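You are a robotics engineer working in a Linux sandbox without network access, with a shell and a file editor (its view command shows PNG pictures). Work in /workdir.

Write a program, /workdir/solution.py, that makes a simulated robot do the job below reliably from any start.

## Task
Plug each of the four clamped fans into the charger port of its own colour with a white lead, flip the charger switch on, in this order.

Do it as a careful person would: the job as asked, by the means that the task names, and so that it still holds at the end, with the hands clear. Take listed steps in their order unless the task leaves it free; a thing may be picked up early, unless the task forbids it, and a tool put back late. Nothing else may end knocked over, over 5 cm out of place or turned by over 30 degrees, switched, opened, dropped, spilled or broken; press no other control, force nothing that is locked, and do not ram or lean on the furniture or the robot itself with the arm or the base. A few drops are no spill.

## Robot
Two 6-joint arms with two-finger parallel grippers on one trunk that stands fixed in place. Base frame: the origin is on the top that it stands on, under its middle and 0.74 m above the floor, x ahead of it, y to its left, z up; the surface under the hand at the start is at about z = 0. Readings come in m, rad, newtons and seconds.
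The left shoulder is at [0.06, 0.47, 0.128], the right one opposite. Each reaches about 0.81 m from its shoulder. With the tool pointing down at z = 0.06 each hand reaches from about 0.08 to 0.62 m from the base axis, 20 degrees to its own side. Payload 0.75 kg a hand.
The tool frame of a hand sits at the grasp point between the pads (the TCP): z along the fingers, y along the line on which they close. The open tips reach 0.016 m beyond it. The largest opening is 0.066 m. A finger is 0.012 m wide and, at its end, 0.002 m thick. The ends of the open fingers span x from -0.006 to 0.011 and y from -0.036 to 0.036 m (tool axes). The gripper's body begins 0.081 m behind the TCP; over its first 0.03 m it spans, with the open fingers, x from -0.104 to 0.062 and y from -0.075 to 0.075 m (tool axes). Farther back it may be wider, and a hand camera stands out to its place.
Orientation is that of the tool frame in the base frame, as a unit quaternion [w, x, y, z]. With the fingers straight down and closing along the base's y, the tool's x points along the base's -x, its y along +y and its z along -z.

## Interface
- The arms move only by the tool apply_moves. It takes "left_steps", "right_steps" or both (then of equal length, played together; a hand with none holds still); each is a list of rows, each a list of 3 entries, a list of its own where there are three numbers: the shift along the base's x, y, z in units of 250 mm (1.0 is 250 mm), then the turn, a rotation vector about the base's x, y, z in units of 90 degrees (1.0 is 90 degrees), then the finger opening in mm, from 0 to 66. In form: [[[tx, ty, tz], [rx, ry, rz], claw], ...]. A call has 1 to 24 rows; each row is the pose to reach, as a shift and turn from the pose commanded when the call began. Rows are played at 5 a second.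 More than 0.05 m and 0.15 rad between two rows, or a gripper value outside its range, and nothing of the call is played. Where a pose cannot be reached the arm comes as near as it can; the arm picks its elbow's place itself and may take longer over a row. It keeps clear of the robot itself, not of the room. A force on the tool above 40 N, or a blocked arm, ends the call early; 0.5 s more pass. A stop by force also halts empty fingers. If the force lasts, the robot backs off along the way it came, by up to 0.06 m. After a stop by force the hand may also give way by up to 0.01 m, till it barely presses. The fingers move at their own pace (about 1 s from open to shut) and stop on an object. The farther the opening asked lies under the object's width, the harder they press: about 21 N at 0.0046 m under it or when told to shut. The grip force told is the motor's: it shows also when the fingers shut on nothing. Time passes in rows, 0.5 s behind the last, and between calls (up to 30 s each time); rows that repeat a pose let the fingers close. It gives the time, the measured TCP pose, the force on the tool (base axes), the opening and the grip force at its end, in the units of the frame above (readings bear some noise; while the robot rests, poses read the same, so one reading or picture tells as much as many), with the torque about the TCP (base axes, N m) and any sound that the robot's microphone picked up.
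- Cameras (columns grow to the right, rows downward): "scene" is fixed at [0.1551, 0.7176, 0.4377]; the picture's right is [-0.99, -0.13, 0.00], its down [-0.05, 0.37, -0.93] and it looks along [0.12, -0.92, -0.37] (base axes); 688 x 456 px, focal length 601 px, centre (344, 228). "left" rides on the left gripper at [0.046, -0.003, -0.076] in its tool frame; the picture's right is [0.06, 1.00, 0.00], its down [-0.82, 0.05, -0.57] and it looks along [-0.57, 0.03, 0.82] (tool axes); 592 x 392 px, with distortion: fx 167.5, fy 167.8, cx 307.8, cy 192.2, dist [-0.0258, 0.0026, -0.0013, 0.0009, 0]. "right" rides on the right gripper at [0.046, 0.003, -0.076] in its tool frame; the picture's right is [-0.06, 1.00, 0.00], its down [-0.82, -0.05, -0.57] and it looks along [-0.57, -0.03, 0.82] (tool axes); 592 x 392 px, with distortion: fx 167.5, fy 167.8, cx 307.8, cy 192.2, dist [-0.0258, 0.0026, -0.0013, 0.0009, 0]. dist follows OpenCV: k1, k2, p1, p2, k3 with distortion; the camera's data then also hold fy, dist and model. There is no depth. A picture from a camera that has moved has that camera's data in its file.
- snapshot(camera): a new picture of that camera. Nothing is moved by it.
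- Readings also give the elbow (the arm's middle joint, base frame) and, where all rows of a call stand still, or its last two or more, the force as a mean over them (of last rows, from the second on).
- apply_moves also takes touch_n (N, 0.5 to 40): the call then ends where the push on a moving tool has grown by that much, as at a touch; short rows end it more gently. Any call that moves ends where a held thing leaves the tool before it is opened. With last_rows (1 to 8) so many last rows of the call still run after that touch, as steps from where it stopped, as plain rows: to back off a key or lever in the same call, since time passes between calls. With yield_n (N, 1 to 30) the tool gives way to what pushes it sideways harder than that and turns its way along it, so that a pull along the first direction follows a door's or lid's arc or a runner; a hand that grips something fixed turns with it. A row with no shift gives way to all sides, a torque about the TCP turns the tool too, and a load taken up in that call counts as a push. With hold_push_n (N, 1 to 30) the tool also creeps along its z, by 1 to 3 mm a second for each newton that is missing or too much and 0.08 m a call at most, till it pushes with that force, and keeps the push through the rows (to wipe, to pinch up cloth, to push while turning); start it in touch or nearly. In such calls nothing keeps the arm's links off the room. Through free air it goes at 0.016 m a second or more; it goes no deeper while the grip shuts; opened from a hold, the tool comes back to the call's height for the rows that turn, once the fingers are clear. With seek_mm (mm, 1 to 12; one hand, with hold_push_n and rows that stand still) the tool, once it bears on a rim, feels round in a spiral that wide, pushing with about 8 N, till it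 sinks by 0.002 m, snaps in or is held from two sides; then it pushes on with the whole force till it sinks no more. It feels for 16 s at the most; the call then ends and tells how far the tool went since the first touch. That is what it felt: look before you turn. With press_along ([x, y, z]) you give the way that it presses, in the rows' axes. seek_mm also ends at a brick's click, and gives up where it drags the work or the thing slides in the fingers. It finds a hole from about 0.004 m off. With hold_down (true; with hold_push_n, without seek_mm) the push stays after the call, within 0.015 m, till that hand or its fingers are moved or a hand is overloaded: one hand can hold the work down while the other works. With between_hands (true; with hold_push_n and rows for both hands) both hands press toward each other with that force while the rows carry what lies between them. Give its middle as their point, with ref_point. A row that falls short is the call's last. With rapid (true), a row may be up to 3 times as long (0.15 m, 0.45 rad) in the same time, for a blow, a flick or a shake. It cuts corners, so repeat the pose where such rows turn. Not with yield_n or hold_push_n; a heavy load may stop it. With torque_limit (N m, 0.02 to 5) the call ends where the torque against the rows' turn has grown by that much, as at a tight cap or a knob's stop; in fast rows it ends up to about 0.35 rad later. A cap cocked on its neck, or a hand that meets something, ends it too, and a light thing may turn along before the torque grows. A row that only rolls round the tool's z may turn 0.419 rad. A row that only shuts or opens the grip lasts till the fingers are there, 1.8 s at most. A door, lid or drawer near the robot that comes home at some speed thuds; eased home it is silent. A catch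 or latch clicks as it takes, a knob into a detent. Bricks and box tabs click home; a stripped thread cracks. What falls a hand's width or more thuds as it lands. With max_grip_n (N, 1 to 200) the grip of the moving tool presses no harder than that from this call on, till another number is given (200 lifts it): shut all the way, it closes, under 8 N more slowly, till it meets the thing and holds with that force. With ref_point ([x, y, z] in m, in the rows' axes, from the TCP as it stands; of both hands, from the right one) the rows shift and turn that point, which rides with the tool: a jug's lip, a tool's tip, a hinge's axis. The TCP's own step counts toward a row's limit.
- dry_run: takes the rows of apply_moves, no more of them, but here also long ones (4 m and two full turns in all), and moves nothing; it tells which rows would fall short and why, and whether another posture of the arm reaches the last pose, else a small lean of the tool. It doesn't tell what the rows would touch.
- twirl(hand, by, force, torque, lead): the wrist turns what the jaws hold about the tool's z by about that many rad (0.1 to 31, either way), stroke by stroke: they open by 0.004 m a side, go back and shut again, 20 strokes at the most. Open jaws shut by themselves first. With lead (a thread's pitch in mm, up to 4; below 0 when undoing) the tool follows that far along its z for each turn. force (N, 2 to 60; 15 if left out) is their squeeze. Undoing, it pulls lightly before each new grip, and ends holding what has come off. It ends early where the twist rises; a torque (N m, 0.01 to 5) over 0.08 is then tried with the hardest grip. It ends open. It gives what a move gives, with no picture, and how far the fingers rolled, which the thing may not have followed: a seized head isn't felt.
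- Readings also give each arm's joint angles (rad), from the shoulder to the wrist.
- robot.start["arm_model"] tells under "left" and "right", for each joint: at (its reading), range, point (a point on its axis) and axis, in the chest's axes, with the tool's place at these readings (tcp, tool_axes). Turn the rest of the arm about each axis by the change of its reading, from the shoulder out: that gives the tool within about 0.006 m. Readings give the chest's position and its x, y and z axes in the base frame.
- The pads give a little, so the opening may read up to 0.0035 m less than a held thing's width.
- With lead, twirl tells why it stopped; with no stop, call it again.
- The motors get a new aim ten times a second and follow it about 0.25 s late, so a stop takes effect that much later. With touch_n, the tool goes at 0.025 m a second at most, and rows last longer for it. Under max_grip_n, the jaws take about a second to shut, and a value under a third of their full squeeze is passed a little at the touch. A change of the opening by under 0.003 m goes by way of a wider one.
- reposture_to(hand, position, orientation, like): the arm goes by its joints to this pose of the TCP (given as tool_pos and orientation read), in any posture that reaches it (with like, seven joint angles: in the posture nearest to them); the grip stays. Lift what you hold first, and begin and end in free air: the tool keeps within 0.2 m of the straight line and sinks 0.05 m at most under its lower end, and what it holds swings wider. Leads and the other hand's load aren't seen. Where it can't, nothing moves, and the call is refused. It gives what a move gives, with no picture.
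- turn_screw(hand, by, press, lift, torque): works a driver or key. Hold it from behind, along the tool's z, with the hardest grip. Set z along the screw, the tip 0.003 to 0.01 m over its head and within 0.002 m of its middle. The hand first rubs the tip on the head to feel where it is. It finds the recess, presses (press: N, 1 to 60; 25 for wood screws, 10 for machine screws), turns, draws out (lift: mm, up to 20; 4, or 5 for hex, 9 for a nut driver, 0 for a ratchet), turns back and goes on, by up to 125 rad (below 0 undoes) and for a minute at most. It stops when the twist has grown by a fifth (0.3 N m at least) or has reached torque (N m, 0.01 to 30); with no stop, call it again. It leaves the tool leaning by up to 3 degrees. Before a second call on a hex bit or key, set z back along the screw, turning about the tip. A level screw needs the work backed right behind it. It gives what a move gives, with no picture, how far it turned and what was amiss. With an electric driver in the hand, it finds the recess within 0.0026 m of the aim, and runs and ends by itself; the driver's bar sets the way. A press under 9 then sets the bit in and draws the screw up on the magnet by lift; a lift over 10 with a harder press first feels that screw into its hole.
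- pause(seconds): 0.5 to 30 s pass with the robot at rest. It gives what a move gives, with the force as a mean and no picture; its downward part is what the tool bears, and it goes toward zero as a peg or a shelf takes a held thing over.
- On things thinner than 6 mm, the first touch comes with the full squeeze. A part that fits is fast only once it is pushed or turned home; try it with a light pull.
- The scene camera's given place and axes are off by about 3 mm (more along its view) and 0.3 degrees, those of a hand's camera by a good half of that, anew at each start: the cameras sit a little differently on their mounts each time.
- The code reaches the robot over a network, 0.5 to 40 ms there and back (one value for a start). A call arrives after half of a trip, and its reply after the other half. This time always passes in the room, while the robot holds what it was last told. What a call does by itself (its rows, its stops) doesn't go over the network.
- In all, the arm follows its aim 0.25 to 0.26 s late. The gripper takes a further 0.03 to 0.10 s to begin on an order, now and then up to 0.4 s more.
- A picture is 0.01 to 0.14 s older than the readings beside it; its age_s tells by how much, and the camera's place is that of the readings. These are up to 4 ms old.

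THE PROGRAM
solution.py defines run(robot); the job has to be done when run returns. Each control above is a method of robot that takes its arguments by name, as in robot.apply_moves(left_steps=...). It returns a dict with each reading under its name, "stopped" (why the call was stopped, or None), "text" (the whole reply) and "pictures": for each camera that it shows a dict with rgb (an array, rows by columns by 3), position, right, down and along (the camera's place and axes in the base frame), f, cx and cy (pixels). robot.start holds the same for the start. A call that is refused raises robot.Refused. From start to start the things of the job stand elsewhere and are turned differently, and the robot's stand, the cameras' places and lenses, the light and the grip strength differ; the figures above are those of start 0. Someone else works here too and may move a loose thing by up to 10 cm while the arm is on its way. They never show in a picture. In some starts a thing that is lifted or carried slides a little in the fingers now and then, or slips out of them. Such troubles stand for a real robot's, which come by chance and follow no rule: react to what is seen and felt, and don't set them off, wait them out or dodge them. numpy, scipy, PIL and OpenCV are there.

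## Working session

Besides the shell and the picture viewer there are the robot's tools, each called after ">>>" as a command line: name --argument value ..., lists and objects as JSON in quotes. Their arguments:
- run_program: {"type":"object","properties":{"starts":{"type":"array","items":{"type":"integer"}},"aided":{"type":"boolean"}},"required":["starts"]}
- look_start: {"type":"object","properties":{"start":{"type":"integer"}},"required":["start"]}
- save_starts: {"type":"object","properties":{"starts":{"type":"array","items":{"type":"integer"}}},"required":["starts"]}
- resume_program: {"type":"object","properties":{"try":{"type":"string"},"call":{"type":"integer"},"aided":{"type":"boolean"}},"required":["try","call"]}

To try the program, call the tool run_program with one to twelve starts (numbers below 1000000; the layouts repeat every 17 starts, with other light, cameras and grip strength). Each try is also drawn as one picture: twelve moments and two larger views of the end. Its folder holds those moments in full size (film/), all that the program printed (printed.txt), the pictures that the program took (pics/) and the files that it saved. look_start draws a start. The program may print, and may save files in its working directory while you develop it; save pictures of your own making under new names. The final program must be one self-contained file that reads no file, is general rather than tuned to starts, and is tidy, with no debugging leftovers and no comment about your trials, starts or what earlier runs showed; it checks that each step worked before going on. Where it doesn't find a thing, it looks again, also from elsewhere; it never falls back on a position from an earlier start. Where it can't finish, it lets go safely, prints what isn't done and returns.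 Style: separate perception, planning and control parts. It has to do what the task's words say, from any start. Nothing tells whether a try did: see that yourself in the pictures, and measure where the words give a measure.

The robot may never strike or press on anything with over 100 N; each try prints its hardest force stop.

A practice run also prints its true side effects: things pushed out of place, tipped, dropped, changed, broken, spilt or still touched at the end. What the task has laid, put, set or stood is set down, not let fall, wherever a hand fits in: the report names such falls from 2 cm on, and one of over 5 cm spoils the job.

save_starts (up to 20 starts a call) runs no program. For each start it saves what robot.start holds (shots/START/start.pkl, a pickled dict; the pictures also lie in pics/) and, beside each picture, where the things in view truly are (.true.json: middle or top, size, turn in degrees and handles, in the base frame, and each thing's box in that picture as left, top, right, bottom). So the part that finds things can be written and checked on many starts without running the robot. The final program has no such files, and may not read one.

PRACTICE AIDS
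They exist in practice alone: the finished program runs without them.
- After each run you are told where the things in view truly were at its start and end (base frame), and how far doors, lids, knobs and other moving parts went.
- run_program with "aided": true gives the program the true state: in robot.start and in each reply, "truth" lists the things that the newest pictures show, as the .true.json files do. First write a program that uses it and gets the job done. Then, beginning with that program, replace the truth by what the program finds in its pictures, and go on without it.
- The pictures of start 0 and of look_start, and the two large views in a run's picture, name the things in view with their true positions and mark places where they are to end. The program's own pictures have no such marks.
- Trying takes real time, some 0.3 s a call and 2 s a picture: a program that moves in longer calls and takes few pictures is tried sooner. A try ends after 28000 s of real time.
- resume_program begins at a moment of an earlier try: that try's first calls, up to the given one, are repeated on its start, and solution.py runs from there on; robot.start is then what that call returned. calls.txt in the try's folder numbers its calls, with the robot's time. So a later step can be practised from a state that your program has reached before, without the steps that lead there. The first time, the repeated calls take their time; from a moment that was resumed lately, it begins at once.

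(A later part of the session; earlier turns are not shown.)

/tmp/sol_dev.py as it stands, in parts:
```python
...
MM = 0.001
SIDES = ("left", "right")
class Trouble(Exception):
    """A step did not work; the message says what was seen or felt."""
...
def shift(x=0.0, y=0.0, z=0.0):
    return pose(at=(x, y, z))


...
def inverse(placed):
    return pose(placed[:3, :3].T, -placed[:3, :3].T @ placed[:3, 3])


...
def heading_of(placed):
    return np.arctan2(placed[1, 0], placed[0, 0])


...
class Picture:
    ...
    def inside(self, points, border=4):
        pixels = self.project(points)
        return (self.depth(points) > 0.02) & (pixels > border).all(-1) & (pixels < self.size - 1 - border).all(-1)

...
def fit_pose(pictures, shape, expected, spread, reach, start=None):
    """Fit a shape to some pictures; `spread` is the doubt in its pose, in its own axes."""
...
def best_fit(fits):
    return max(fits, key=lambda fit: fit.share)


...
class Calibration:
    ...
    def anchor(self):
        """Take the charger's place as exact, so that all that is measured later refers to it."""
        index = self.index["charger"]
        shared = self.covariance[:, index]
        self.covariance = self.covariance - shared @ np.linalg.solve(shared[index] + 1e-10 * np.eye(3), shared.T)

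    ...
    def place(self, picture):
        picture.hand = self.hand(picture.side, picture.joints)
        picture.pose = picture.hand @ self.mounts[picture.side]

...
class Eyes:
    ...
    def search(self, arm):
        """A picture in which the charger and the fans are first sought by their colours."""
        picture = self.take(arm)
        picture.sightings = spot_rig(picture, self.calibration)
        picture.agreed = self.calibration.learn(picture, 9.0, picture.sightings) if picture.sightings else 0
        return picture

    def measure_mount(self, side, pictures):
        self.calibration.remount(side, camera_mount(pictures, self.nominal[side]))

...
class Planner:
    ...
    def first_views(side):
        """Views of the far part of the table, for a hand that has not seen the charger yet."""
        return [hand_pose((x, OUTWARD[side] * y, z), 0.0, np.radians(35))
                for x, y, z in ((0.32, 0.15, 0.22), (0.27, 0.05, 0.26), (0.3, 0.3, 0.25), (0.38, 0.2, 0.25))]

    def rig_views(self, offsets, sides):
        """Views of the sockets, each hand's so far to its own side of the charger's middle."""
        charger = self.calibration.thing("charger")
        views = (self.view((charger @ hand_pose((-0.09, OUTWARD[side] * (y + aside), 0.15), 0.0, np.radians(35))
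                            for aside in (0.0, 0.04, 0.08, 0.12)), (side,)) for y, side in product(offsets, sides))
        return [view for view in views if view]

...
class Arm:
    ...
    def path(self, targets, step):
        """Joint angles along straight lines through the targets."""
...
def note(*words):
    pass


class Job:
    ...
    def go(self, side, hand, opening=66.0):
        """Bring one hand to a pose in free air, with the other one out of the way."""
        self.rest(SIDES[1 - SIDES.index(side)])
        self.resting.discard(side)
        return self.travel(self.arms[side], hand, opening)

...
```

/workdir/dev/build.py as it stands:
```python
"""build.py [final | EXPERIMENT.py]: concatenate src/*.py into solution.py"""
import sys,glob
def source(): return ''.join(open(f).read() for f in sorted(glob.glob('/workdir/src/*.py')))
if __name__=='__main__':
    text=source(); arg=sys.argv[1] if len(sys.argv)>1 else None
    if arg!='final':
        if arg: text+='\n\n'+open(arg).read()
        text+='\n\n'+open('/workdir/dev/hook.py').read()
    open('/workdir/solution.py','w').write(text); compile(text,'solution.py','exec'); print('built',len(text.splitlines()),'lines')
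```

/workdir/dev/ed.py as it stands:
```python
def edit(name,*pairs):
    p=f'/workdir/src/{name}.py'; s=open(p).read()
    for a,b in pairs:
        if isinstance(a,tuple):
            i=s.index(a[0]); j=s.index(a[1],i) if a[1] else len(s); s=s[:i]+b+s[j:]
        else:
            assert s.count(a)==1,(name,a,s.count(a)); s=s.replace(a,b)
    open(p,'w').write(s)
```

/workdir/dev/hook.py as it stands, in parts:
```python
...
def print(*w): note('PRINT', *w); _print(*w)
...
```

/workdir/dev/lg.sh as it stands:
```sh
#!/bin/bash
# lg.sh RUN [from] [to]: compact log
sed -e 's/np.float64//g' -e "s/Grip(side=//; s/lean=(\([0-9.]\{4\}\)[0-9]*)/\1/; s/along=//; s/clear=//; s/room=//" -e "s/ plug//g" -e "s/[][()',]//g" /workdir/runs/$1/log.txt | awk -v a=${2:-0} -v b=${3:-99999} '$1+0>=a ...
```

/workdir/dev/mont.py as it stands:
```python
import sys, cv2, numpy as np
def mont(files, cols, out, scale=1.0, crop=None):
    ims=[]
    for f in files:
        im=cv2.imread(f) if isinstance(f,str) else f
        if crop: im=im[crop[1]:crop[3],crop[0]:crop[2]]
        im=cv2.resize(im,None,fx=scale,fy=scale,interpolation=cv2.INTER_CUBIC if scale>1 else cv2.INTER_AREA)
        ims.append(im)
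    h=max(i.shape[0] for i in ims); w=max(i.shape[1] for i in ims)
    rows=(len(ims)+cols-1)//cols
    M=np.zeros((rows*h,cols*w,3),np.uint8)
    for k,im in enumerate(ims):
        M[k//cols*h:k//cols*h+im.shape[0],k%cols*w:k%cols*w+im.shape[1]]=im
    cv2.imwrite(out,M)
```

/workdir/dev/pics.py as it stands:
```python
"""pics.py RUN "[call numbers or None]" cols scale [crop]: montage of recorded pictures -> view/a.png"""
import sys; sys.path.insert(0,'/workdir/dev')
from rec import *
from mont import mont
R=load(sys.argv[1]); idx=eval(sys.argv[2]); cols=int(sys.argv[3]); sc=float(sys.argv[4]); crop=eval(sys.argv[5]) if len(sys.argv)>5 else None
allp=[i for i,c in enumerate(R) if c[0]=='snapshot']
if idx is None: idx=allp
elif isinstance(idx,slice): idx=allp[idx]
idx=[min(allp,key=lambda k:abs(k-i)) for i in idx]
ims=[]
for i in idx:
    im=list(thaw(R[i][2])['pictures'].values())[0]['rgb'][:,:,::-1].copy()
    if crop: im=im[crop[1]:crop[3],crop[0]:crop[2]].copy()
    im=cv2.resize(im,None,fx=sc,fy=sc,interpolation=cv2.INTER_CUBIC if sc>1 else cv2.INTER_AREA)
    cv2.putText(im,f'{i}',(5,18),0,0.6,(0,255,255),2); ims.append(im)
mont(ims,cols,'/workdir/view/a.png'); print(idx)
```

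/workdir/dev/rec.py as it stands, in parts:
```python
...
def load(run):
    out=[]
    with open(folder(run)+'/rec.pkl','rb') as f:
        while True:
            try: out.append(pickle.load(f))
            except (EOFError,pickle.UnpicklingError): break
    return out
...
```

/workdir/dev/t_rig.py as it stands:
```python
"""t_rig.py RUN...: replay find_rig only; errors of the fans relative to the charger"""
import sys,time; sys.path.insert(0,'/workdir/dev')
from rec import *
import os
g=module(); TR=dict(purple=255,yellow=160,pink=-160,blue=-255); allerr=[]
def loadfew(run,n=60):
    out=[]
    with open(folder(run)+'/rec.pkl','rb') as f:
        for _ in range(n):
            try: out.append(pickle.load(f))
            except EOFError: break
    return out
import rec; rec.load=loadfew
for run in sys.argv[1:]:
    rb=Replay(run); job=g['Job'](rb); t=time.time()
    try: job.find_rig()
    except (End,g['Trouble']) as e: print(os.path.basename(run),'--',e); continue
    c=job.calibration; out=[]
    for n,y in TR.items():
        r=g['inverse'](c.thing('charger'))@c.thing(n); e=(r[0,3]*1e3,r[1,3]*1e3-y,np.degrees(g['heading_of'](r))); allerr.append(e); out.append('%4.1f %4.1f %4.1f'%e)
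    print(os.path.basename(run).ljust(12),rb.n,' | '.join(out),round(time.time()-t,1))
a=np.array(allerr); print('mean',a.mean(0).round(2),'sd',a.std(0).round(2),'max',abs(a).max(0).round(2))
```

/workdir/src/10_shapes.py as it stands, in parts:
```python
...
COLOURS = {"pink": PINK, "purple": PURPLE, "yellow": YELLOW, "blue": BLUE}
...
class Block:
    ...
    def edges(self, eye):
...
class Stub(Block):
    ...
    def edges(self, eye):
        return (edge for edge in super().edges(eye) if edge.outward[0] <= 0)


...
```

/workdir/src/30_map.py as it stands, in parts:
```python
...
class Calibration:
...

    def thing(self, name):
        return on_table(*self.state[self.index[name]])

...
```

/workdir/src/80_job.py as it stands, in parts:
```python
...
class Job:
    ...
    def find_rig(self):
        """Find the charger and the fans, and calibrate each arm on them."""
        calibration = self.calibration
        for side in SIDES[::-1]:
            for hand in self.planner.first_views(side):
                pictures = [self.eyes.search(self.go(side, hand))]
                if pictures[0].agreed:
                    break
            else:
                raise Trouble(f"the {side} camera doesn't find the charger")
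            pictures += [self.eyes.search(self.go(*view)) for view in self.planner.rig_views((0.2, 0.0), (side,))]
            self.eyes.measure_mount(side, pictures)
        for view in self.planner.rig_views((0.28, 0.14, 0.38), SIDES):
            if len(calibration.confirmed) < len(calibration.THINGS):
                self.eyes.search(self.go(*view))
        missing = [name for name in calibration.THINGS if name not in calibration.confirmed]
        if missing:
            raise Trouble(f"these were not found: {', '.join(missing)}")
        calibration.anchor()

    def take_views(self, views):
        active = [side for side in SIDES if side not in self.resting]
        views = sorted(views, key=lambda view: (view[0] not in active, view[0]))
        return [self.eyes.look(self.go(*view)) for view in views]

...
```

```bash
cd /workdir; export OMP_NUM_THREADS=1 OPENBLAS_NUM_THREADS=1
cat > /tmp/e.py <<'E'
import sys; sys.path.insert(0,'/workdir/dev')
from ed import edit
edit('30_map',
('''    def thing(self, name):''','''    def refit(self, name, pictures):
        """Fit a fan to many pictures, from several places, in case it has settled on the wrong edges."""
        placed, index = self.thing(name), self.index[name]
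        pictures = [picture for picture in pictures if picture.inside(placed[:3, 3])]
        for picture in pictures:
            self.place(picture)
        starts = (placed @ shift(x * MM, y * MM) for x, y in ((0, 0), (-3, 0), (3, 0), (-6, 0), (6, 0), (0, -3), (0, 3)))
        spread = (0.01, 0.01, 0.01 * MM, 1e-4, 1e-4, 0.05)
        fits = [fit_pose(pictures, self.shapes[name], placed, spread, 2.0, start) for start in starts]
        found = best_fit(fits).pose
        note(" refit", name, [(round(float((inverse(placed) @ f.pose)[0, 3] / MM), 1), round(f.count)) for f in fits])
        if np.linalg.norm((found - placed)[:3, 3]) > 0.8 * MM:
            self.state[index] = self.mean[index] = (*found[:2, 3], heading_of(found))
            self.covariance[index, index] += np.array([0.5 * MM, 0.5 * MM, 0.005]) ** 2

    def thing(self, name):'''))
edit('80_job',
(('''        calibration = self.calibration
        for side in SIDES[::-1]:''','''    def take_views'''),
'''        calibration, pictures = self.calibration, []
        for side in SIDES[::-1]:
            for hand in self.planner.first_views(side):
                own = [self.eyes.search(self.go(side, hand))]
                if own[0].agreed:
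                    break
            else:
                raise Trouble(f"the {side} camera doesn't find the charger")
            own += [self.eyes.search(self.go(*view)) for view in self.planner.rig_views((0.2, 0.0), (side,))]
            self.eyes.measure_mount(side, own)
            pictures += own
        for view in self.planner.rig_views((0.28, 0.14, 0.38), SIDES):
            if len(calibration.confirmed) < len(calibration.THINGS):
                pictures.append(self.eyes.search(self.go(*view)))
        missing = [name for name in calibration.THINGS if name not in calibration.confirmed]
        if missing:
            raise Trouble(f"these were not found: {', '.join(missing)}")
        calibration.anchor()
        for colour in COLOURS:
            calibration.refit(colour, pictures)

'''))
E
python /tmp/e.py; sed -i "s/^g=module(); TR/g=module(); g['note']=(lambda *a: print(*a)) if os.environ.get('V') else (lambda *a: None); TR/" dev/t_rig.py; (python dev/t_rig.py $PWD/runs/01[35]* > /tmp/a.txt & V=1 python dev/t_rig.py $PWD/runs/016* $PWD/runs/010* > /tmp/b.txt; wait); cat /tmp/a.txt /tmp/b.txt
```

```text
013_start13  14 -0.4 -0.1 -0.1 | -0.4 -0.0  0.1 | -0.2  0.1 -0.0 | -0.1  0.1  0.2 6.8
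013_start2   14 -0.3 -0.3 -0.3 | -0.3 -0.1  0.1 | -0.5  0.3  0.0 | -0.6  0.5  0.2 6.4
013_start3   14 -0.4 -0.2 -0.4 | -0.5 -0.3  0.3 | -0.2  0.0  0.1 | -0.2  0.3  0.3 5.8
013_start4   14 -0.2 -0.3 -0.3 | -0.2 -0.1  0.2 | -0.4  0.2  0.2 | -0.4  0.3  0.2 5.8
013_start5   14 -0.2 -0.3 -0.3 | -0.1 -0.0  0.1 | -0.2 -0.1 -0.1 | -0.2 -0.1  0.2 5.3
013_start7   14 -0.2  0.2 -0.4 | -0.3  0.0  0.2 | -0.3  0.1  0.2 | -0.2  0.3  0.2 6.2
015_start10  14 -0.2 -0.0 -0.3 | -0.2  0.1  0.2 | -0.1 -0.2 -0.1 | -0.2 -0.2  0.2 5.1
015_start11  14 -0.4 -0.4 -0.3 | -0.3 -0.0  0.2 | -0.2  0.1 -0.1 | -0.3  0.2  0.1 5.6
015_start14  14 -0.2 -0.1 -0.3 | -0.2 -0.0  0.1 | -0.3 -0.0  0.0 | -0.3  0.1  0.2 5.7
015_start15  14 -0.3 -0.5 -0.4 | -0.2 -0.0  0.2 | -0.2 -0.1 -0.1 | -0.1 -0.3  0.2 5.7
015_start16  14 -0.3 -0.2 -0.4 | -0.2  0.1  0.1 | -0.2 -0.2  0.0 | -0.2 -0.3  0.3 5.5
015_start19  14 -0.5 -0.8 -0.2 | -0.6 -0.1  0.2 | -0.4  0.0  0.2 | -0.4  0.1  0.2 6.1
015_start22  14 -0.4 -0.3 -0.2 | -0.3  0.2 -0.0 | -0.0 -0.3 -0.1 | -0.1 -0.4  0.2 5.7
015_start25  14 -0.1  0.2 -0.3 | -0.2  0.2  0.1 | -0.1 -0.2  0.1 | -0.1  0.0  0.3 6.3
015_start6   14 -0.4 -0.5 -0.3 | -0.4 -0.0  0.1 | -0.5 -0.1 -0.1 | -0.6  0.5  0.3 6.6
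015_start9   14 -0.0  0.3 -0.5 | -0.2  0.1  0.2 | -0.2 -0.1  0.0 | -0.3  0.3  0.2 6.0
mean [-0.28 -0.04  0.02] sd [0.13 0.24 0.22] max [0.57 0.84 0.5 ]
 refit pink [(0.1, 444), (0.1, 443), (0.2, 439), (-1.5, 170), (2.8, 180), (0.1, 439), (0.1, 437)]
 refit purple [(0.0, 431), (0.0, 433), (0.0, 424), (-0.6, 240), (2.3, 227), (0.0, 428), (0.0, 425)]
 refit yellow [(0.1, 392), (0.0, 393), (0.1, 388), (-2.5, 133), (3.7, 167), (0.1, 390), (0.0, 392)]
 refit blue [(0.2, 349), (0.2, 348), (0.3, 344), (-8.5, 127), (2.5, 171), (0.3, 351), (0.3, 349)]
016_start18  14 -0.2 -0.3  0.2 | -0.3  0.0 -0.2 | -0.4  0.3 -0.1 | -0.5  0.8  0.2 6.2
 refit pink [(-0.0, 456), (-0.1, 454), (-0.0, 447), (-0.4, 359), (1.9, 214), (-0.1, 451), (-0.0, 456)]
 refit purple [(-0.1, 484), (-0.1, 485), (-0.1, 482), (-0.1, 446), (0.9, 352), (-0.1, 485), (-0.1, 488)]
 refit yellow [(-0.1, 399), (-0.1, 399), (-0.1, 402), (-0.5, 291), (1.4, 238), (-0.1, 405), (-0.1, 402)]
 refit blue [(-0.1, 467), (-0.1, 469), (-0.1, 466), (-0.2, 441), (2.6, 214), (-0.1, 470), (-0.1, 467)]
016_start21  14 -0.2 -0.0 -0.2 | -0.2  0.1  0.0 | -0.3 -0.1  0.2 | -0.3  0.1  0.2 6.0
 refit pink [(-0.3, 453), (-0.4, 456), (-0.2, 447), (-0.7, 412), (3.6, 207), (-0.3, 455), (-0.3, 455)]
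 refit purple [(-0.1, 497), (-0.1, 494), (-0.1, 487), (-0.1, 497), (2.6, 239), (-0.1, 495), (-0.1, 496)]
 refit yellow [(-0.2, 421), (-0.2, 422), (-0.1, 423), (-1.4, 211), (3.7, 193), (-0.2, 426), (-0.2, 423)]
 refit blue [(-0.1, 376), (-0.1, 377), (-0.1, 375), (-0.1, 378), (3.7, 166), (-0.1, 376), (-0.1, 378)]
016_start23  14 -0.3 -0.1 -0.3 | -0.4 -0.2  0.3 | -0.4  0.1 -0.0 | -0.4  0.3  0.4 5.7
 refit pink [(-0.1, 534), (-0.1, 536), (-0.0, 509), (-4.8, 209), (1.4, 303), (-0.1, 524), (-0.1, 531)]
 refit purple [(-0.2, 502), (-0.2, 502), (0.1, 428), (-0.5, 212), (1.1, 323), (-0.2, 500), (-0.2, 500)]
 refit yellow [(-0.2, 441), (-0.2, 442), (-0.2, 415), (-3.4, 176), (2.4, 183), (-0.2, 436), (-0.2, 438)]
 refit blue [(-0.1, 480), (-0.1, 482), (0.2, 413), (-3.8, 189), (2.6, 248), (-0.1, 475), (-0.0, 480)]
016_start24  14 -0.1  0.3 -0.4 | -0.1  0.3  0.1 | -0.0 -0.1  0.1 | -0.1 -0.3  0.1 5.1
 refit pink [(-0.1, 403), (-0.1, 393), (-0.0, 402), (-0.4, 355), (4.5, 172), (-0.1, 390), (-0.1, 398)]
 refit purple [(-0.1, 465), (-0.1, 467), (0.0, 450), (-0.1, 466), (3.1, 241), (-0.1, 467), (-0.1, 465)]
 refit yellow [(-0.1, 429), (-0.1, 427), (-0.1, 418), (-0.7, 301), (3.8, 206), (-0.1, 423), (-0.1, 423)]
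 refit blue [(0.2, 416), (0.2, 412), (0.3, 419), (0.1, 407), (4.6, 208), (0.2, 414), (0.2, 418)]
016_start26  16  0.1  0.1 -0.4 | -0.1  0.0  0.2 | -0.4  0.2 -0.2 | -0.7  0.7  0.3 6.0
 refit pink [(-0.1, 441), (-0.1, 435), (-0.1, 444), (-0.4, 403), (1.6, 222), (-0.1, 433), (-0.1, 446)]
 refit purple [(-0.1, 465), (-0.1, 468), (-0.1, 456), (-0.2, 425), (2.3, 228), (-0.1, 463), (-0.1, 465)]
 refit yellow [(-0.1, 416), (-0.1, 415), (-0.1, 413), (-2.9, 152), (1.3, 255), (-0.1, 410), (-0.1, 417)]
 refit blue [(0.0, 425), (0.0, 427), (0.0, 429), (-0.4, 254), (3.1, 184), (0.0, 431), (0.0, 431)]
016_start28  14 -0.2 -0.3 -0.4 | -0.3 -0.1  0.2 | -0.3  0.0  0.1 | -0.5  0.5  0.2 5.2
 refit pink [(-0.1, 417), (-0.1, 413), (-0.1, 405), (-1.1, 241), (2.2, 198), (-0.2, 413), (-0.1, 420)]
 refit purple [(-0.2, 468), (-0.2, 470), (-0.1, 439), (-0.2, 457), (2.9, 210), (-0.2, 462), (-0.2, 464)]
 refit yellow [(-0.1, 431), (-0.1, 430), (-0.1, 438), (-1.1, 252), (3.0, 185), (-0.2, 433), (-0.1, 430)]
 refit blue [(-0.1, 368), (-0.2, 367), (-0.1, 364), (-0.2, 356), (2.9, 180), (-0.1, 369), (-0.1, 373)]
016_start30  14 -0.1  0.2 -0.2 | -0.1  0.2 -0.1 | -0.0  0.0 -0.3 |  0.0 -0.1  0.2 5.3
 refit pink [(-0.1, 416), (-0.1, 415), (0.8, 334), (-0.6, 343), (3.9, 231), (-0.1, 416), (-0.1, 416)]
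 refit purple [(-0.2, 473), (-0.2, 472), (-0.0, 414), (-0.2, 458), (3.5, 234), (-0.2, 475), (-0.2, 470)]
 refit yellow [(-0.2, 434), (-0.2, 433), (-0.1, 408), (-0.9, 228), (4.0, 210), (-0.2, 431), (-0.2, 435)]
 refit blue [(-0.6, 206), (-4.4, 399), (-0.2, 202), (-4.4, 401), (0.3, 203), (-1.0, 203), (-0.4, 205)]
016_start32  14 -0.2 -0.2 -0.4 | -0.2  0.2  0.1 | -0.2 -0.1  0.1 | -0.5 -0.2  0.0 5.5
 refit pink [(0.1, 494), (0.1, 496), (0.2, 483), (-1.4, 227), (2.1, 277), (0.1, 492), (0.1, 495)]
 refit purple [(0.1, 492), (0.1, 493), (0.1, 490), (-0.1, 375), (3.8, 226), (0.1, 495), (0.1, 491)]
 refit yellow [(0.2, 459), (0.2, 455), (0.2, 457), (-2.5, 175), (3.6, 195), (0.2, 451), (0.2, 453)]
 refit blue [(-0.0, 440), (-0.0, 438), (0.3, 385), (-3.2, 181), (2.6, 252), (-0.0, 437), (-0.0, 440)]
016_start36  14 -0.2  0.0 -0.3 | -0.2  0.0  0.3 | -0.2 -0.1 -0.0 | -0.2 -0.1  0.2 5.8
 refit pink [(0.0, 440), (0.0, 440), (0.0, 438), (-0.1, 379), (4.0, 197), (0.0, 432), (0.0, 436)]
 refit purple [(-0.2, 466), (-0.2, 467), (0.0, 409), (-0.3, 462), (3.2, 230), (-0.2, 466), (-0.2, 467)]
 refit yellow [(-0.1, 420), (-0.1, 423), (-0.1, 400), (-3.6, 152), (4.1, 191), (-0.1, 418), (-0.1, 418)]
 refit blue [(-0.0, 410), (-0.0, 411), (0.0, 396), (-0.1, 409), (4.4, 208), (-0.0, 411), (-0.0, 415)]
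016_start39  14 -0.3  0.1 -0.6 | -0.5 -0.1  0.3 | -0.2 -0.0 -0.1 | -0.1  0.1  0.2 5.8
 refit pink [(0.0, 560), (0.0, 563), (0.0, 561), (-1.2, 336), (2.1, 284), (0.0, 560), (0.0, 570)]
 refit purple [(-0.0, 493), (-0.0, 493), (0.0, 474), (-0.1, 396), (2.9, 240), (-0.0, 493), (0.0, 490)]
 refit yellow [(-0.0, 465), (-0.0, 472), (-0.0, 459), (-1.2, 256), (3.2, 208), (-0.0, 475), (-0.0, 472)]
 refit blue [(-0.0, 484), (-0.0, 483), (-0.0, 480), (-0.2, 313), (3.2, 217), (-0.0, 479), (-0.0, 484)]
010_start0   14 -0.3 -0.1 -0.3 | -0.2  0.1  0.2 | -0.1 -0.1 -0.2 | -0.1 -0.4  0.2 5.6
 refit pink [(0.1, 441), (0.1, 439), (0.1, 443), (-1.2, 215), (1.2, 259), (0.1, 439), (0.1, 446)]
 refit purple [(0.0, 487), (0.0, 487), (0.0, 474), (0.0, 464), (3.0, 216), (0.0, 486), (0.0, 487)]
 refit yellow [(0.1, 425), (0.1, 426), (0.1, 423), (-0.4, 275), (3.4, 179), (0.1, 417), (0.1, 422)]
 refit blue [(-0.0, 428), (-0.0, 430), (0.0, 420), (-0.1, 399), (2.2, 240), (0.0, 422), (-0.0, 426)]
010_start1   14 -0.3 -0.0 -0.2 | -0.3  0.1 -0.1 | -0.2 -0.2 -0.1 | -0.1 -0.2  0.1 6.8
 refit pink [(-0.1, 469), (-0.1, 474), (-0.1, 471), (-0.6, 343), (3.7, 199), (-0.1, 473), (-0.1, 473)]
 refit purple [(-0.1, 485), (-0.1, 489), (0.0, 449), (-0.1, 477), (3.0, 237), (-0.1, 485), (-0.1, 484)]
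 refit yellow [(-0.3, 404), (-0.3, 405), (-0.2, 390), (-1.3, 210), (3.3, 184), (-0.3, 411), (-0.3, 403)]
 refit blue [(-0.0, 452), (-0.0, 451), (0.0, 442), (-0.1, 416), (4.1, 206), (-0.0, 453), (-0.0, 451)]
010_start12  14 -0.2 -0.1 -0.3 | -0.2  0.1  0.2 | -0.4  0.1  0.1 | -0.4  0.6  0.1 7.2
mean [-0.25  0.05 -0.01] sd [0.14 0.25 0.23] max [0.69 0.85 0.63]
```

```bash
cd /workdir; grep -n "def refit\|class Stub\|calibration.refit" src/*.py; W=170 dev/lg.sh 016_start32 418 1100 | grep -v " joins \| option \| order \| held \| fit \| grip \| carried \| slid " | grep -v survey | head -120
```

```text
src/10_shapes.py:45:class Stub(Block):
src/30_map.py:51:    def refit(self, name, pictures):
src/80_job.py:69:            calibration.refit(colour, pictures)
418 clear blue wide 0.4 wide
431 clear blue wide 0.4 wide
444 clear blue wide 0.4 wide
444 STEP blue wide wide 0.392 -0.251 0.005 right 0.20 -3 1.3 4.5 0.369 -0.3 0.005
452 down -0.4 -1.1 0.5 2.4 1. 3.4
453 shut 0.016 0.9 1.3 5.7
495 STEP pink narrow narrow 0.273 -0.228 0.004 right 0.20 -3 1.3 4.5 None
503 down -0.5 -1.1 -0.2 0.5 1.5 3.1
504 shut 0.0117 1.3 2.7 8.3
513 aim 0 0 -0.8 -0.2 0.3
514 push 0.6/2.3 | 2.9/5.6 | 3.4/7.5 | 7.2/9.8 SNAP | 7.4/13.0
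522 seat pink narrow 0.9 -0. 0.7 0.3 -4.9 13.9 -10.5
557 STEP pink wide wide 0.315 -0.181 0.005 right 0.34 -3 1.3 4.5 None
566 down -1.2 1.4 0.2 1.7 -2.9 4.5
567 shut 0.0024 3.5 -3. 6.3
567 PRINT Trying again: the fingers shut to 2.4 mm which is not the wide alone
605 STEP blue narrow cable 0.403 -0.336 0.002 right 0.20 -3 0.4 4.5 0.364 -0.344 0.002
610 PRINT Trying again: the cable is no longer where it was seen
621 seat yellow narrow 0.0 0. 0. 0. 0. 0. 0.
623 seat yellow narrow 0.0 0. 0. 0. 0. 0. 0.
625 seat yellow narrow 0.0 0. 0. 0. 0. 0. 0.
627 seat yellow narrow 0.0 0. 0. 0. 0. 0. 0.
627 PRINT The narrow is not in the yellow socket.
627 seat yellow wide 0.46 -1.8 -1.7 0. -10.4 3.9 -41.5
630 seat yellow wide 0.33 -2.2 -0.5 -0. -19.1 0. 110.3
633 seat yellow wide 0.57 -1.9 -3.2 -0.4 -2.7 4.7 177. 
633 seat pink narrow 0.27 -1.9 -1.4 -0.1 -1.3 5.4 -76.2
636 seat pink narrow 0.0 0. 0. 0. 0. 0. 0.
638 seat pink narrow 0.0 0. 0. 0. 0. 0. 0.
640 seat pink narrow 0.0 0. 0. 0. 0. 0. 0.
640 PRINT The narrow is not in the pink socket.
640 seat purple narrow 0.93 -1.5 -1. -0.1 4.9 -20.1 31.4
640 seat purple wide 0.78 0.2 0.1 -0.1 -8.9 7.3 7.2
667 clear pink narrow 1.7 narrow
680 clear pink narrow 0.8 narrow
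680 STEP pink narrow narrow 0.386 -0.087 0.005 right 0.20 -3 1.3 4.5 0.248 -0.1 0.004
693 down 0.2 -0.2 1. -1.4 -0.2 -4.8
694 shut 0.0144 0.1 0.8 -0.5
694 PRINT Trying again: the fingers shut to 14.4 mm which is not the narrow alone
706 clear pink narrow 0.9 narrow
719 clear pink narrow 0.9 narrow
732 clear pink narrow 0.9 narrow
732 STEP pink narrow narrow 0.387 -0.087 0.005 right 0.20 -3 1.3 4.5 0.248 -0.1 0.004
741 down -0. -0.1 0.3 -6.4 -8.8 0.3
742 shut 0.0142 -6.9 -7.5 -0.1
742 PRINT Trying again: the fingers shut to 14.2 mm which is not the narrow alone
759 clear pink narrow 1.7 narrow
772 clear pink narrow 1.7 narrow
785 clear pink narrow 1.0 narrow
785 STEP pink narrow narrow 0.387 -0.087 0.005 right 0.20 -3 1.3 4.5 0.248 -0.1 0.004
795 down 0.3 0.2 0.1 0.8 1.9 2.6
796 shut 0.0145 -2.4 -3.9 4.6
796 PRINT Trying again: the fingers shut to 14.5 mm which is not the narrow alone
813 clear pink narrow 1.7 narrow
826 clear pink narrow 1.7 narrow
839 clear pink narrow 0.9 narrow
839 STEP pink narrow narrow 0.386 -0.088 0.005 right 0.20 -3 1.3 4.5 0.248 -0.1 0.004
843 PRINT Trying again: the right arm cant reach 0.38 -0.09 0.07
884 STEP yellow narrow cable 0.221 -0.33 0.002 right 0.20 -3 0.4 4.5 0.242 -0.253 0.002
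893 down 0.2 0.4 0.2 -3.2 0.5 14.2
894 shut 0.0019 -4.3 -5.3 19.5
940 STEP yellow narrow narrow 0.216 -0.258 0.004 right 0.34 -3 1.3 4.5 0.367 0.04 0.004
950 down 0.6 -0.4 -0.3 0.5 1.4 3. 
951 shut 0.012 0.5 0.2 5.6
999 STEP yellow narrow narrow 0.367 0.039 0.004 left 0.20 -3 1.3 4.5 None
1007 down -0.8 -0.5 0.5 -2.2 2.1 2.2
1008 shut 0.0119 -3. 4.4 3.6
1018 aim 0 0 -2. -0.4 -0.7
1019 push 0.4/12.5 | 1.4/16.7 | 1.5/16.0 | 1.8/19.7
1030 aim 0 0 -1.3 -0.1 -0.4
1031 push 0.1/0.6 | 1.4/3.5 | 1.6/7.6 | 1.8/9.3 | 4.0/12.8 | 7.6/17.1 SNAP | 7.7/16.6
1041 seat yellow narrow 0.97 -0.6 -0.7 -0. -1. 7.5 22.1
1081 STEP blue narrow cable 0.408 -0.337 0.002 right 0.20 -3 0.4 4.5 0.37 -0.348 0.002
1089 down -0.1 -0.7 0.7 1.9 0.5 2.8
1090 shut 0.0 -1.3 -0.4 6.8
1090 PRINT Trying again: the fingers shut to 0.0 mm which is not the cable alone
```

```bash
cd /workdir; cat src/40_table.py
```

```text
# ======================================================================================
# Perception: the leads on the table
# ======================================================================================

def unhidden(picture, points):
    """Whether points show in a hand camera's picture, behind the fingers or between them."""
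    eye = carry(inverse(picture.hand), picture.pose[:3, 3])
    rays = carry(inverse(picture.hand), points) - eye
    at_tips = eye + rays * (FINGER_TIP_REAR[2] * MM - eye[2]) / np.maximum(rays[..., 2:], 1e-6)
    between = (np.abs(at_tips[..., 1]) < picture.opening / 2 - 2 * MM) & (at_tips[..., 0] > -0.12)
    return picture.inside(points, 2) & (between | (at_tips[..., 0] > 9 * MM))


class TableMap:
    """The table seen from above, each cell taken from the picture that shows it best."""

    CELL, HEIGHT = 1.25 * MM, 4 * MM

    def __init__(self, pictures, low, high):
        self.pictures, self.low = pictures, np.array(low)
        xs, ys = (np.arange(a, b, self.CELL) for a, b in zip(low, high))
        self.points = np.stack(np.meshgrid(xs, ys, [self.HEIGHT], indexing="ij"), -1)[:, :, 0]
        coarseness = np.array([self.coarseness(picture, self.points) for picture in pictures])
        self.source, self.seen = coarseness.argmin(0), coarseness.min(0) < 1.0
        pale = np.zeros(self.seen.shape, np.float32)
        for k, picture in enumerate(pictures):
            pale = np.where(self.source == k, picture.sample(picture.pale, self.points, cv2.INTER_LINEAR), pale)
        self.pale = pale * self.seen

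    @staticmethod
    def coarseness(picture, points):
        rays = picture.pose[:3, 3] - points
        distance = np.linalg.norm(rays, axis=-1)
        return np.where(unhidden(picture, points), picture.depth(points) * (distance / rays[..., 2]) ** 1.5, 9.0)

    def at(self, points, unseen=0.0):
        """The paleness at points given by x and y."""
        cells = np.moveaxis((points[..., :2] - self.low) / self.CELL, -1, 0)
        layer = np.where(self.seen, self.pale, unseen)
        return ndimage.map_coordinates(layer, cells, order=1, cval=unseen)

    def in_the_air(self, points):
        """The paleness at points in space, over all of the pictures that show them."""
        shown = np.array([unhidden(picture, points) for picture in self.pictures])
        pale = np.array([picture.sample(picture.pale, points[None], cv2.INTER_LINEAR)[0] for picture in self.pictures])
        return 1 - np.sqrt(((shown * (1 - pale) ** 2).sum(0) + 0.15) / (shown.sum(0) + 0.5))

    def best_pictures(self, point, count):
        ranked = sorted(self.pictures, key=lambda picture: self.coarseness(picture, point))
        return [picture for picture in ranked[:count] if self.coarseness(picture, point) < 1.0]

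    def lumps(self):
        """Places of white things that are too thick to be cable."""
        disc = cv2.getStructuringElement(cv2.MORPH_ELLIPSE, (7, 7))
        thick = cv2.GaussianBlur(cv2.morphologyEx(self.pale, cv2.MORPH_OPEN, disc), (0, 0), 4.0)
        peaks = (thick == cv2.dilate(thick, np.ones((9, 9)))) & (thick > 0.42)
        return [self.points[i, j] for i, j in np.argwhere(peaks)]


def plug_stencil():
    """Points (plug's frame) and weights: white on the body and the cable, dark round them."""
    points, weights = [], []
    for xs, ys, weight in ((np.arange(-11, 12, 2), (-5, -2, 2, 5), 2.0), (np.arange(-33, -14, 2), (0,), 0.7),
                           (np.arange(-12, 13, 3), (-13, 13), -0.8), (np.arange(-26, -17, 2), (-7, 7), -0.6),
                           ((15, 17), (-3, 0, 3), 0.3), ((26, 29, 32), (-3, 0, 3), -0.5)):
        cells = [(x * MM, y * MM, 0) for x in xs for y in ys]
        points += cells
        weights += [weight / len(cells)] * len(cells)
    return np.array(points), np.array(weights) / 3.0


LYING = np.array([4 * MM, 4 * MM, 0.7 * MM, 0.05, 0.03, 0.15])


def level(placed, kind):
    """The pose of a plug that lies flat on the table at this place."""
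    return on_table(placed[0, 3], placed[1, 3], heading_of(placed), kind.half_height * MM)


def fit_lying_plug(picture, kind, placed, slack):
    """Fit a plug that lies on the table, within about `slack` of where it is expected."""
    flat = level(placed, kind)
    reach = np.clip(slack / picture.pixel_size(flat[:3, 3]), 2.5, 9.0)
    fits = [fit_pose([picture], lying_shape(kind), flat, LYING, reach, flat @ shift(x=along * slack))
            for along in (0.0, -0.8, 0.8)]
    return best_fit(fits)


def find_plugs(table, keep):
    """The loose plugs on a table map; `keep` says at which places one can lie."""
    stencil, weights = plug_stencil()
    headings = np.radians(np.arange(0, 360, 7.5))
    turned = np.array([carry(on_table(0, 0, heading), stencil) for heading in headings])
    nearby = np.array([(x * MM, y * MM, 0) for x in range(-8, 9, 2) for y in range(-8, 9, 2)])
    plugs = []
    for lump in filter(keep, table.lumps()):
        scores = table.at(lump + nearby[:, None, None] + turned[None], 0.3) @ weights
        first = scores.max(0).argmax()
        if scores.max() < 0.55:
            continue
        pictures, options = table.best_pictures(lump, 2), []
        for way, kind in product((first, (first + len(headings) // 2) % len(headings)), (WIDE, NARROW)):
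            place = lump + nearby[scores[:, way].argmax()]
            fits = [fit_lying_plug(pictures[0], kind, on_table(*place[:2], headings[way]), 3.5 * MM)]
            fits += [fit_pose([other], lying_shape(kind), fits[0].pose, LYING / 3, 3.0) for other in pictures[1:]]
            share = np.average([fit.share for fit in fits], weights=(2, 1)[:len(fits)])
            options.append(Plug(kind, fits[0].pose, 0.6 * share + 0.4 * scores[:, way].max()))
        plugs.append(max(options, key=lambda plug: plug.quality))
    kept = []
    for plug in sorted(plugs, key=lambda plug: -plug.quality):
        if plug.quality > 0.6 and all(np.linalg.norm(plug.at - other.at) > 12 * MM for other in kept):
            kept.append(plug)
    return kept


# The likeliest ways of a cable: how long they are so far, their costs, last headings and points.
Trails = namedtuple("Trails", "length costs headings points")


def follow_cable(table, plug, length):
    """Follow the cable from a plug by a beam search; give the trails after each step.

    From a plug on the table the cable is taken to lie, from one in a socket to hang.
    """
    hanging = plug.at[2] > 0.02
    step, width = (5 * MM, 600) if hanging else (4 * MM, 900)
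    turns, climbs = (-21, -14, -8, -3, 0, 3, 8, 14, 21), (-8, -3, 0, 3, 8) if hanging else (0,)
    bends = np.radians(list(product(turns, climbs)))
    places, angles = plug.tail[None], np.array([[heading_of(plug.pose) + np.pi, 0.0]])
    costs, last_bends, points = np.zeros(1), np.zeros((1, 2)), places[:, None]
    for count in range(1, int(length / step)):
        parents = np.repeat(np.arange(len(costs)), len(bends))
        bend = np.tile(bends, (len(costs), 1))
        angles = angles[parents] + bend
        heading, climb = angles.T
        way = np.c_[np.cos(heading) * np.cos(climb), np.sin(heading) * np.cos(climb), np.sin(climb)]
        places = places[parents] + step * way
        if hanging:
            highest = plug.at[2] + 0.01 - 0.1 * count * step
            astray = (places[:, 2] - np.clip(places[:, 2], 1 * MM, highest)) / (5 * MM)
            misfit = (1 - table.in_the_air(places)) ** 2 + astray ** 2
        else:
            misfit = (1 - (table.at(places, 0.45) + table.at(places - step / 2 * way, 0.45)) / 2) ** 2
        costs = costs[parents] + misfit + 1.5 * (bend ** 2 + (bend - last_bends[parents]) ** 2).sum(1)
        cells = np.c_[places / (2 * MM), wrap(angles) / 0.12].round().astype(int) @ 1000 ** np.arange(5)
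        order = np.argsort(costs)
        chosen = order[np.sort(np.unique(cells[order], return_index=True)[1])][:width]
        places, angles, costs, last_bends = places[chosen], angles[chosen], costs[chosen], bend[chosen]
        points = np.concatenate([points[parents[chosen]], places[:, None]], axis=1)
        yield Trails(count * step, costs, angles[:, 0], points)


def joining_costs(table, start, ends):
    """For each of some plugs, the cost of the best way to it that is about as long as a cable."""
    best = np.full(len(ends), np.inf)
    for trails in follow_cable(table, start, 1.15 * CABLE_LENGTH * MM) if ends else ():
        for k, end in enumerate(ends):
            total = (trails.costs + (np.linalg.norm((trails.points[:, -1] - end.tail)[:, :2], axis=1) / (3 * MM)) ** 2
                     + (wrap(trails.headings - heading_of(end.pose)) / 0.4) ** 2
                     + ((trails.length / MM - CABLE_LENGTH) / 8) ** 2)
            best[k] = min(best[k], total.min())
    return best


def cable_from(table, lead, kind):
    """Points along a lead's cable from this end on; if its plug wasn't found, as traced from the other."""
    if kind in lead.plugs:
        *_, trails = follow_cable(table, lead.plugs[kind], 0.2)
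        return trails.points[0]
    *_, trails = follow_cable(table, {**lead.plugs, **lead.seated}[other_end(kind)], CABLE_LENGTH * MM)
    return trails.points[0, :len(trails.points[0]) // 3:-1]


def cable_pieces(table, points):
    """(distance along a cable, piece) for its pieces that lie on the table and show well."""
    step = np.linalg.norm(points[1] - points[0])
    for k in range(2, len(points) - 6, 3):
        way = points[k - 2] - points[k + 2]
        placed = on_table(*points[k, :2], np.arctan2(way[1], way[0]))
        for picture in table.best_pictures(placed[:3, 3], 1) if points[k, 2] < 9 * MM else ():
            fit = fit_lying_plug(picture, CABLE, placed, 2.5 * MM)
            if fit.share > 0.6:
                yield k * step, Plug(CABLE, level(fit.pose, CABLE), fit.share)


def occupancy(pictures, points, plug=None):
    """From 0 to 1: whether points are white in all of the pictures that show them clear of this plug."""
    flat, least = points.reshape(-1, 3), np.inf
    for picture in pictures:
        shown = unhidden(picture, flat)
        if plug:
            local, blur = inverse(plug.pose), 1.7 * picture.pixel_size(plug.at)
            for block in own_blocks(plug.kind):
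                shown &= ~block.covers(carry(local, picture.pose[:3, 3]), carry(local, flat), blur)
        least = np.minimum(least, np.where(shown, picture.sample(picture.pale, flat[None], cv2.INTER_LINEAR)[0], np.inf))
    return np.where(np.isfinite(least), least, 0.0).reshape(points.shape[:-1])


@dataclass(eq=False)
class Lead:
    """What is known of a lead, by the kind of each end: where it was last seen, the loose plugs
    as the newest look showed them, and the plugs that are in the sockets of its colour."""

    places: dict
    plugs: dict
    seated: dict
    colour: str = None
    failures: int = 0
    shifts: int = 0

    def loose(self):
        return [kind for kind in KINDS if kind not in self.seated]


def share_out(leads, plugs, table):
    """Tell which plug belongs to which lead, by the cables and by where the plugs were before."""
    found = {kind: [plug for plug in plugs if plug.kind is kind][:len(leads) + 1] for kind in KINDS}
    starts = [plug for lead in leads if lead.loose() for plug in lead.seated.values()]
    starts += found[NARROW] if any(not lead.seated for lead in leads) else []
    joined = {}
    for start in starts:
        ends = found[other_end(start.kind)]
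        joined.update({frozenset((start, end)): cost for end, cost in zip(ends, joining_costs(table, start, ends))})
    note(" joins", [[round(joined.get(frozenset((start, end)), -1)) for end in found[other_end(start.kind)]] for start in starts])

    @cache
    def doubt(lead, *given):
        ends = {**dict(zip(KINDS, given)), **lead.seated}
        cost = min(joined.get(frozenset(ends.values()), np.inf), 25.0 if lead.seated else 40.0)
        for kind in lead.loose():
            if ends[kind] is None:
                cost += 12.0
            elif kind in lead.places:
                moved = np.linalg.norm(ends[kind].at - lead.places[kind])
                cost += 6.0 * min(moved / 0.02, 1.0) + 20.0 * moved
                cost += 100.0 * any(np.linalg.norm(ends[kind].at - other.at) > (CABLE_LENGTH + 35) * MM
                                    for other in lead.seated.values())
        return cost

    def ways(kind):
        takers = [lead for lead in leads if kind in lead.loose()]
        padded = found[kind] + [None] * max(len(takers) - len(found[kind]), 1)
        return [dict(zip(takers, chosen)) for chosen in dict.fromkeys(permutations(padded, len(takers)))]

    best = min(product(*map(ways, KINDS)),
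               key=lambda choice: sum(doubt(lead, choice[0].get(lead), choice[1].get(lead)) for lead in leads))
    for lead in leads:
        lead.plugs = {kind: given[lead] for kind, given in zip(KINDS, best) if given.get(lead)}
        lead.places.update({kind: plug.at for kind, plug in lead.plugs.items()})
```

```bash
cd /workdir; W=330 dev/lg.sh 016_start32 520 640 | grep -v " joins " | head -50; python - <<'E'
import sys; sys.path.insert(0,'/workdir/dev')
from rec import *
R=load('016_start32')
for i in range(555,622):
    n,k,r=R[i]
    if n=='snapshot': print(i,'snap',k); continue
    s='left' if 'left_steps' in k else 'right'
    print(i,s[0],len(k[s+'_steps']),r[s+'_tool_pos'],r[s+'_width'],r[s+'_contact_force'],[l for l in r['text'].splitlines() if l.startswith('heard')])
E
python dev/pics.py 016_start32 "[522,551,553,559,562,574,576,580,607,610,621,640]" 3 0.9
```

```text
522 seat pink narrow 0.9 -0. 0.7 0.3 -4.9 13.9 -10.5
531 survey yellow narrow wide {} pink narrow {} None {w: 0.37 -0.3 -2 0.95} purple narrow wide {}
531 option pink wide inf None
531 option blue narrow 3.3 cable True
531 order blue pink 6.0
544 survey yellow narrow wide {} pink narrow {w: 0.315 -0.181 -104 0.8} None {w: 0.37 -0.3 -2 0.96} purple narrow wide {}
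544 option pink wide 12.2 wide False
544 order pink blue -3.1
557 survey yellow narrow wide {} pink narrow {w: 0.315 -0.181 -106 0.78} None {w: 0.37 -0.3 -2 0.96} purple narrow wide {}
557 option pink wide 12.2 wide False
557 order pink blue -3.1
557 STEP pink wide wide 0.315 -0.181 0.005 right 0.34 -3 1.3 4.5 None
559 fit 0.44 -1.4 -1.2 0.1 -26.8 -1. -2.3
559 grip 12.21 right 0.34 -3 1.3 4.5
562 fit 0.52 -1. 0.3 0.7 0.5 4.8 -11.7
566 down -1.2 1.4 0.2 1.7 -2.9 4.5
567 shut 0.0024 3.5 -3. 6.3
567 PRINT Trying again: the fingers shut to 2.4 mm which is not the wide alone
579 survey yellow narrow wide {} pink narrow {} None {w: 0.37 -0.3 -2 0.94} purple narrow wide {}
579 option pink wide 6.4 cable True
579 order pink blue -0.9
592 survey yellow narrow wide {} pink narrow {} None {w: 0.37 -0.3 -2 0.95} purple narrow wide {}
592 option pink wide inf None
592 option blue narrow 3.0 cable True
592 order blue pink 5.9
605 survey yellow narrow wide {} pink narrow {} None {w: 0.37 -0.3 -2 0.95} purple narrow wide {}
605 option pink wide inf None
605 option blue narrow 3.3 cable True
605 order blue pink 6.0
605 STEP blue narrow cable 0.403 -0.336 0.002 right 0.20 -3 0.4 4.5 0.364 -0.344 0.002
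607 fit 0.5 -0.1 1.3 0. -0. 0.1 75.2
607 grip 4.02 right 0.20 -3 0.4 4.5
610 fit 0.33 0.1 -1.4 -0. -0.1 0.2 93.2
610 PRINT Trying again: the cable is no longer where it was seen
621 seat yellow narrow 0.0 0. 0. 0. 0. 0. 0.
623 seat yellow narrow 0.0 0. 0. 0. 0. 0. 0.
625 seat yellow narrow 0.0 0. 0. 0. 0. 0. 0.
627 seat yellow narrow 0.0 0. 0. 0. 0. 0. 0.
627 PRINT The narrow is not in the yellow socket.
627 seat yellow wide 0.46 -1.8 -1.7 0. -10.4 3.9 -41.5
630 seat yellow wide 0.33 -2.2 -0.5 -0. -19.1 0. 110.3
633 seat yellow wide 0.57 -1.9 -3.2 -0.4 -2.7 4.7 177. 
633 seat pink narrow 0.27 -1.9 -1.4 -0.1 -1.3 5.4 -76.2
636 seat pink narrow 0.0 0. 0. 0. 0. 0. 0.
638 seat pink narrow 0.0 0. 0. 0. 0. 0. 0.
640 seat pink narrow 0.0 0. 0. 0. 0. 0. 0.
640 PRINT The narrow is not in the pink socket.
640 seat purple narrow 0.93 -1.5 -1. -0.1 4.9 -20.1 31.4
640 seat purple wide 0.78 0.2 0.1 -0.1 -8.9 7.3 7.2

555 snap {'camera': 'right'}
556 r 7 [0.2241, -0.1688, 0.1995] 0.0655 [3.8, 7.9, 2.3] []
557 snap {'camera': 'right'}
558 r 17 [0.3128, -0.1794, 0.0753] 0.0655 [-4.8, -7.5, -1.5] []
559 snap {'camera': 'right'}
560 r 1 [0.3134, -0.1787, 0.0753] 0.0258 [-5.0, -5.5, -0.3] []
561 r 6 [0.3162, -0.1756, 0.0363] 0.0254 [1.4, 0.8, 3.7] []
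562 snap {'camera': 'right'}
563 r 3 [0.3176, -0.174, 0.03] 0.0254 [-5.2, -5.9, 1.4] []
564 r 3 [0.319, -0.1738, 0.0253] 0.026 [3.6, 2.4, 6.8] []
565 r 3 [0.3177, -0.1759, 0.0191] 0.026 [2.2, 0.2, 4.8] []
566 r 3 [0.3175, -0.1761, 0.0186] 0.0263 [1.7, -2.9, 4.5] []
567 r 1 [0.3178, -0.177, 0.0187] 0.0024 [3.5, -3.0, 6.3] []
568 r 2 [0.3179, -0.177, 0.0188] 0.0023 [3.1, 0.0, 3.0] []
569 r 1 [0.3129, -0.1741, 0.0189] 0.0209 [-2.9, -2.3, 1.6] []
570 r 6 [0.3085, -0.173, 0.0447] 0.0215 [0.4, -0.6, -4.6] []
571 r 5 [0.3091, -0.1721, 0.0784] 0.0214 [-0.2, -0.3, -4.4] []
572 r 17 [0.2225, -0.3418, 0.2042] 0.0661 [5.6, 4.0, 2.7] ['heard: pop, pop']
573 snap {'camera': 'right'}
574 r 7 [0.3828, -0.3442, 0.1893] 0.0657 [-6.9, -1.5, -2.7] []
575 snap {'camera': 'right'}
576 r 9 [0.3821, -0.0759, 0.1901] 0.0657 [-8.0, -10.6, -5.5] []
577 snap {'camera': 'right'}
578 r 6 [0.2246, -0.0785, 0.2015] 0.0657 [4.8, 9.4, 3.3] []
579 snap {'camera': 'right'}
580 r 7 [0.2195, -0.2543, 0.2033] 0.0657 [3.4, 5.8, 1.5] []
581 snap {'camera': 'right'}
582 r 7 [0.3837, -0.253, 0.1901] 0.0657 [-7.4, -4.4, -3.7] []
583 snap {'camera': 'right'}
584 r 8 [0.199, -0.3598, 0.2889] 0.0657 [3.6, 3.2, 4.1] []
585 l 13 [0.3644, 0.0031, 0.1496] 0.0664 [-6.7, 12.6, -3.8] ['heard: thud']
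586 snap {'camera': 'left'}
587 l 6 [0.2188, 0.0044, 0.2023] 0.0664 [5.1, -11.6, 1.9] []
588 snap {'camera': 'left'}
589 l 9 [0.2133, 0.2668, 0.2133] 0.0664 [3.6, -5.1, 1.8] []
590 snap {'camera': 'left'}
591 l 7 [0.3871, 0.2697, 0.1904] 0.0664 [-6.3, 3.4, -2.9] []
592 snap {'camera': 'left'}
593 l 9 [0.214, 0.0875, 0.1983] 0.0664 [-3.4, 7.5, -3.1] []
594 snap {'camera': 'left'}
595 l 7 [0.3836, 0.0856, 0.1955] 0.0664 [-7.5, 8.9, -4.4] []
596 snap {'camera': 'left'}
597 l 11 [0.1942, 0.3587, 0.2899] 0.0664 [3.2, -4.1, 3.2] []
598 r 5 [0.2218, -0.4341, 0.195] 0.0657 [-1.2, 0.2, 2.9] []
599 snap {'camera': 'right'}
600 r 7 [0.3797, -0.4282, 0.1942] 0.0657 [-7.2, -1.5, -2.4] []
601 snap {'camera': 'right'}
602 r 9 [0.3832, -0.1691, 0.1964] 0.0657 [-7.6, -6.9, -3.4] []
603 snap {'camera': 'right'}
604 r 7 [0.2228, -0.1697, 0.204] 0.0657 [3.5, 7.6, 2.1] []
605 snap {'camera': 'right'}
606 r 10 [0.3973, -0.3398, 0.0733] 0.0657 [-0.2, 1.4, 3.7] []
607 snap {'camera': 'right'}
608 r 1 [0.397, -0.3406, 0.0716] 0.0126 [0.3, 0.7, 2.6] []
609 r 6 [0.398, -0.3383, 0.0379] 0.0125 [1.9, 1.2, 3.3] []
610 snap {'camera': 'right'}
611 r 6 [0.3977, -0.3372, 0.0696] 0.0125 [-0.1, -2.2, -6.0] []
612 r 4 [0.3855, -0.3389, 0.0921] 0.0125 [6.4, 1.6, -1.6] []
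613 r 6 [0.3589, -0.2784, 0.1508] 0.0663 [4.9, 4.6, -0.4] []
614 snap {'camera': 'right'}
615 r 7 [0.3567, -0.0788, 0.1392] 0.0663 [-3.1, -8.1, -1.8] []
616 snap {'camera': 'right'}
617 r 11 [0.1977, -0.3607, 0.29] 0.0663 [0.2, 2.4, -3.3] []
618 l 11 [0.3475, 0.1179, 0.1353] 0.0664 [-3.4, 5.1, 1.0] []
619 snap {'camera': 'left'}
620 l 6 [0.3534, -0.0395, 0.1405] 0.0664 [-4.6, 12.1, -2.8] []
621 snap {'camera': 'left'}
[522, 551, 553, 559, 562, 573, 575, 579, 607, 610, 621, 640]
```

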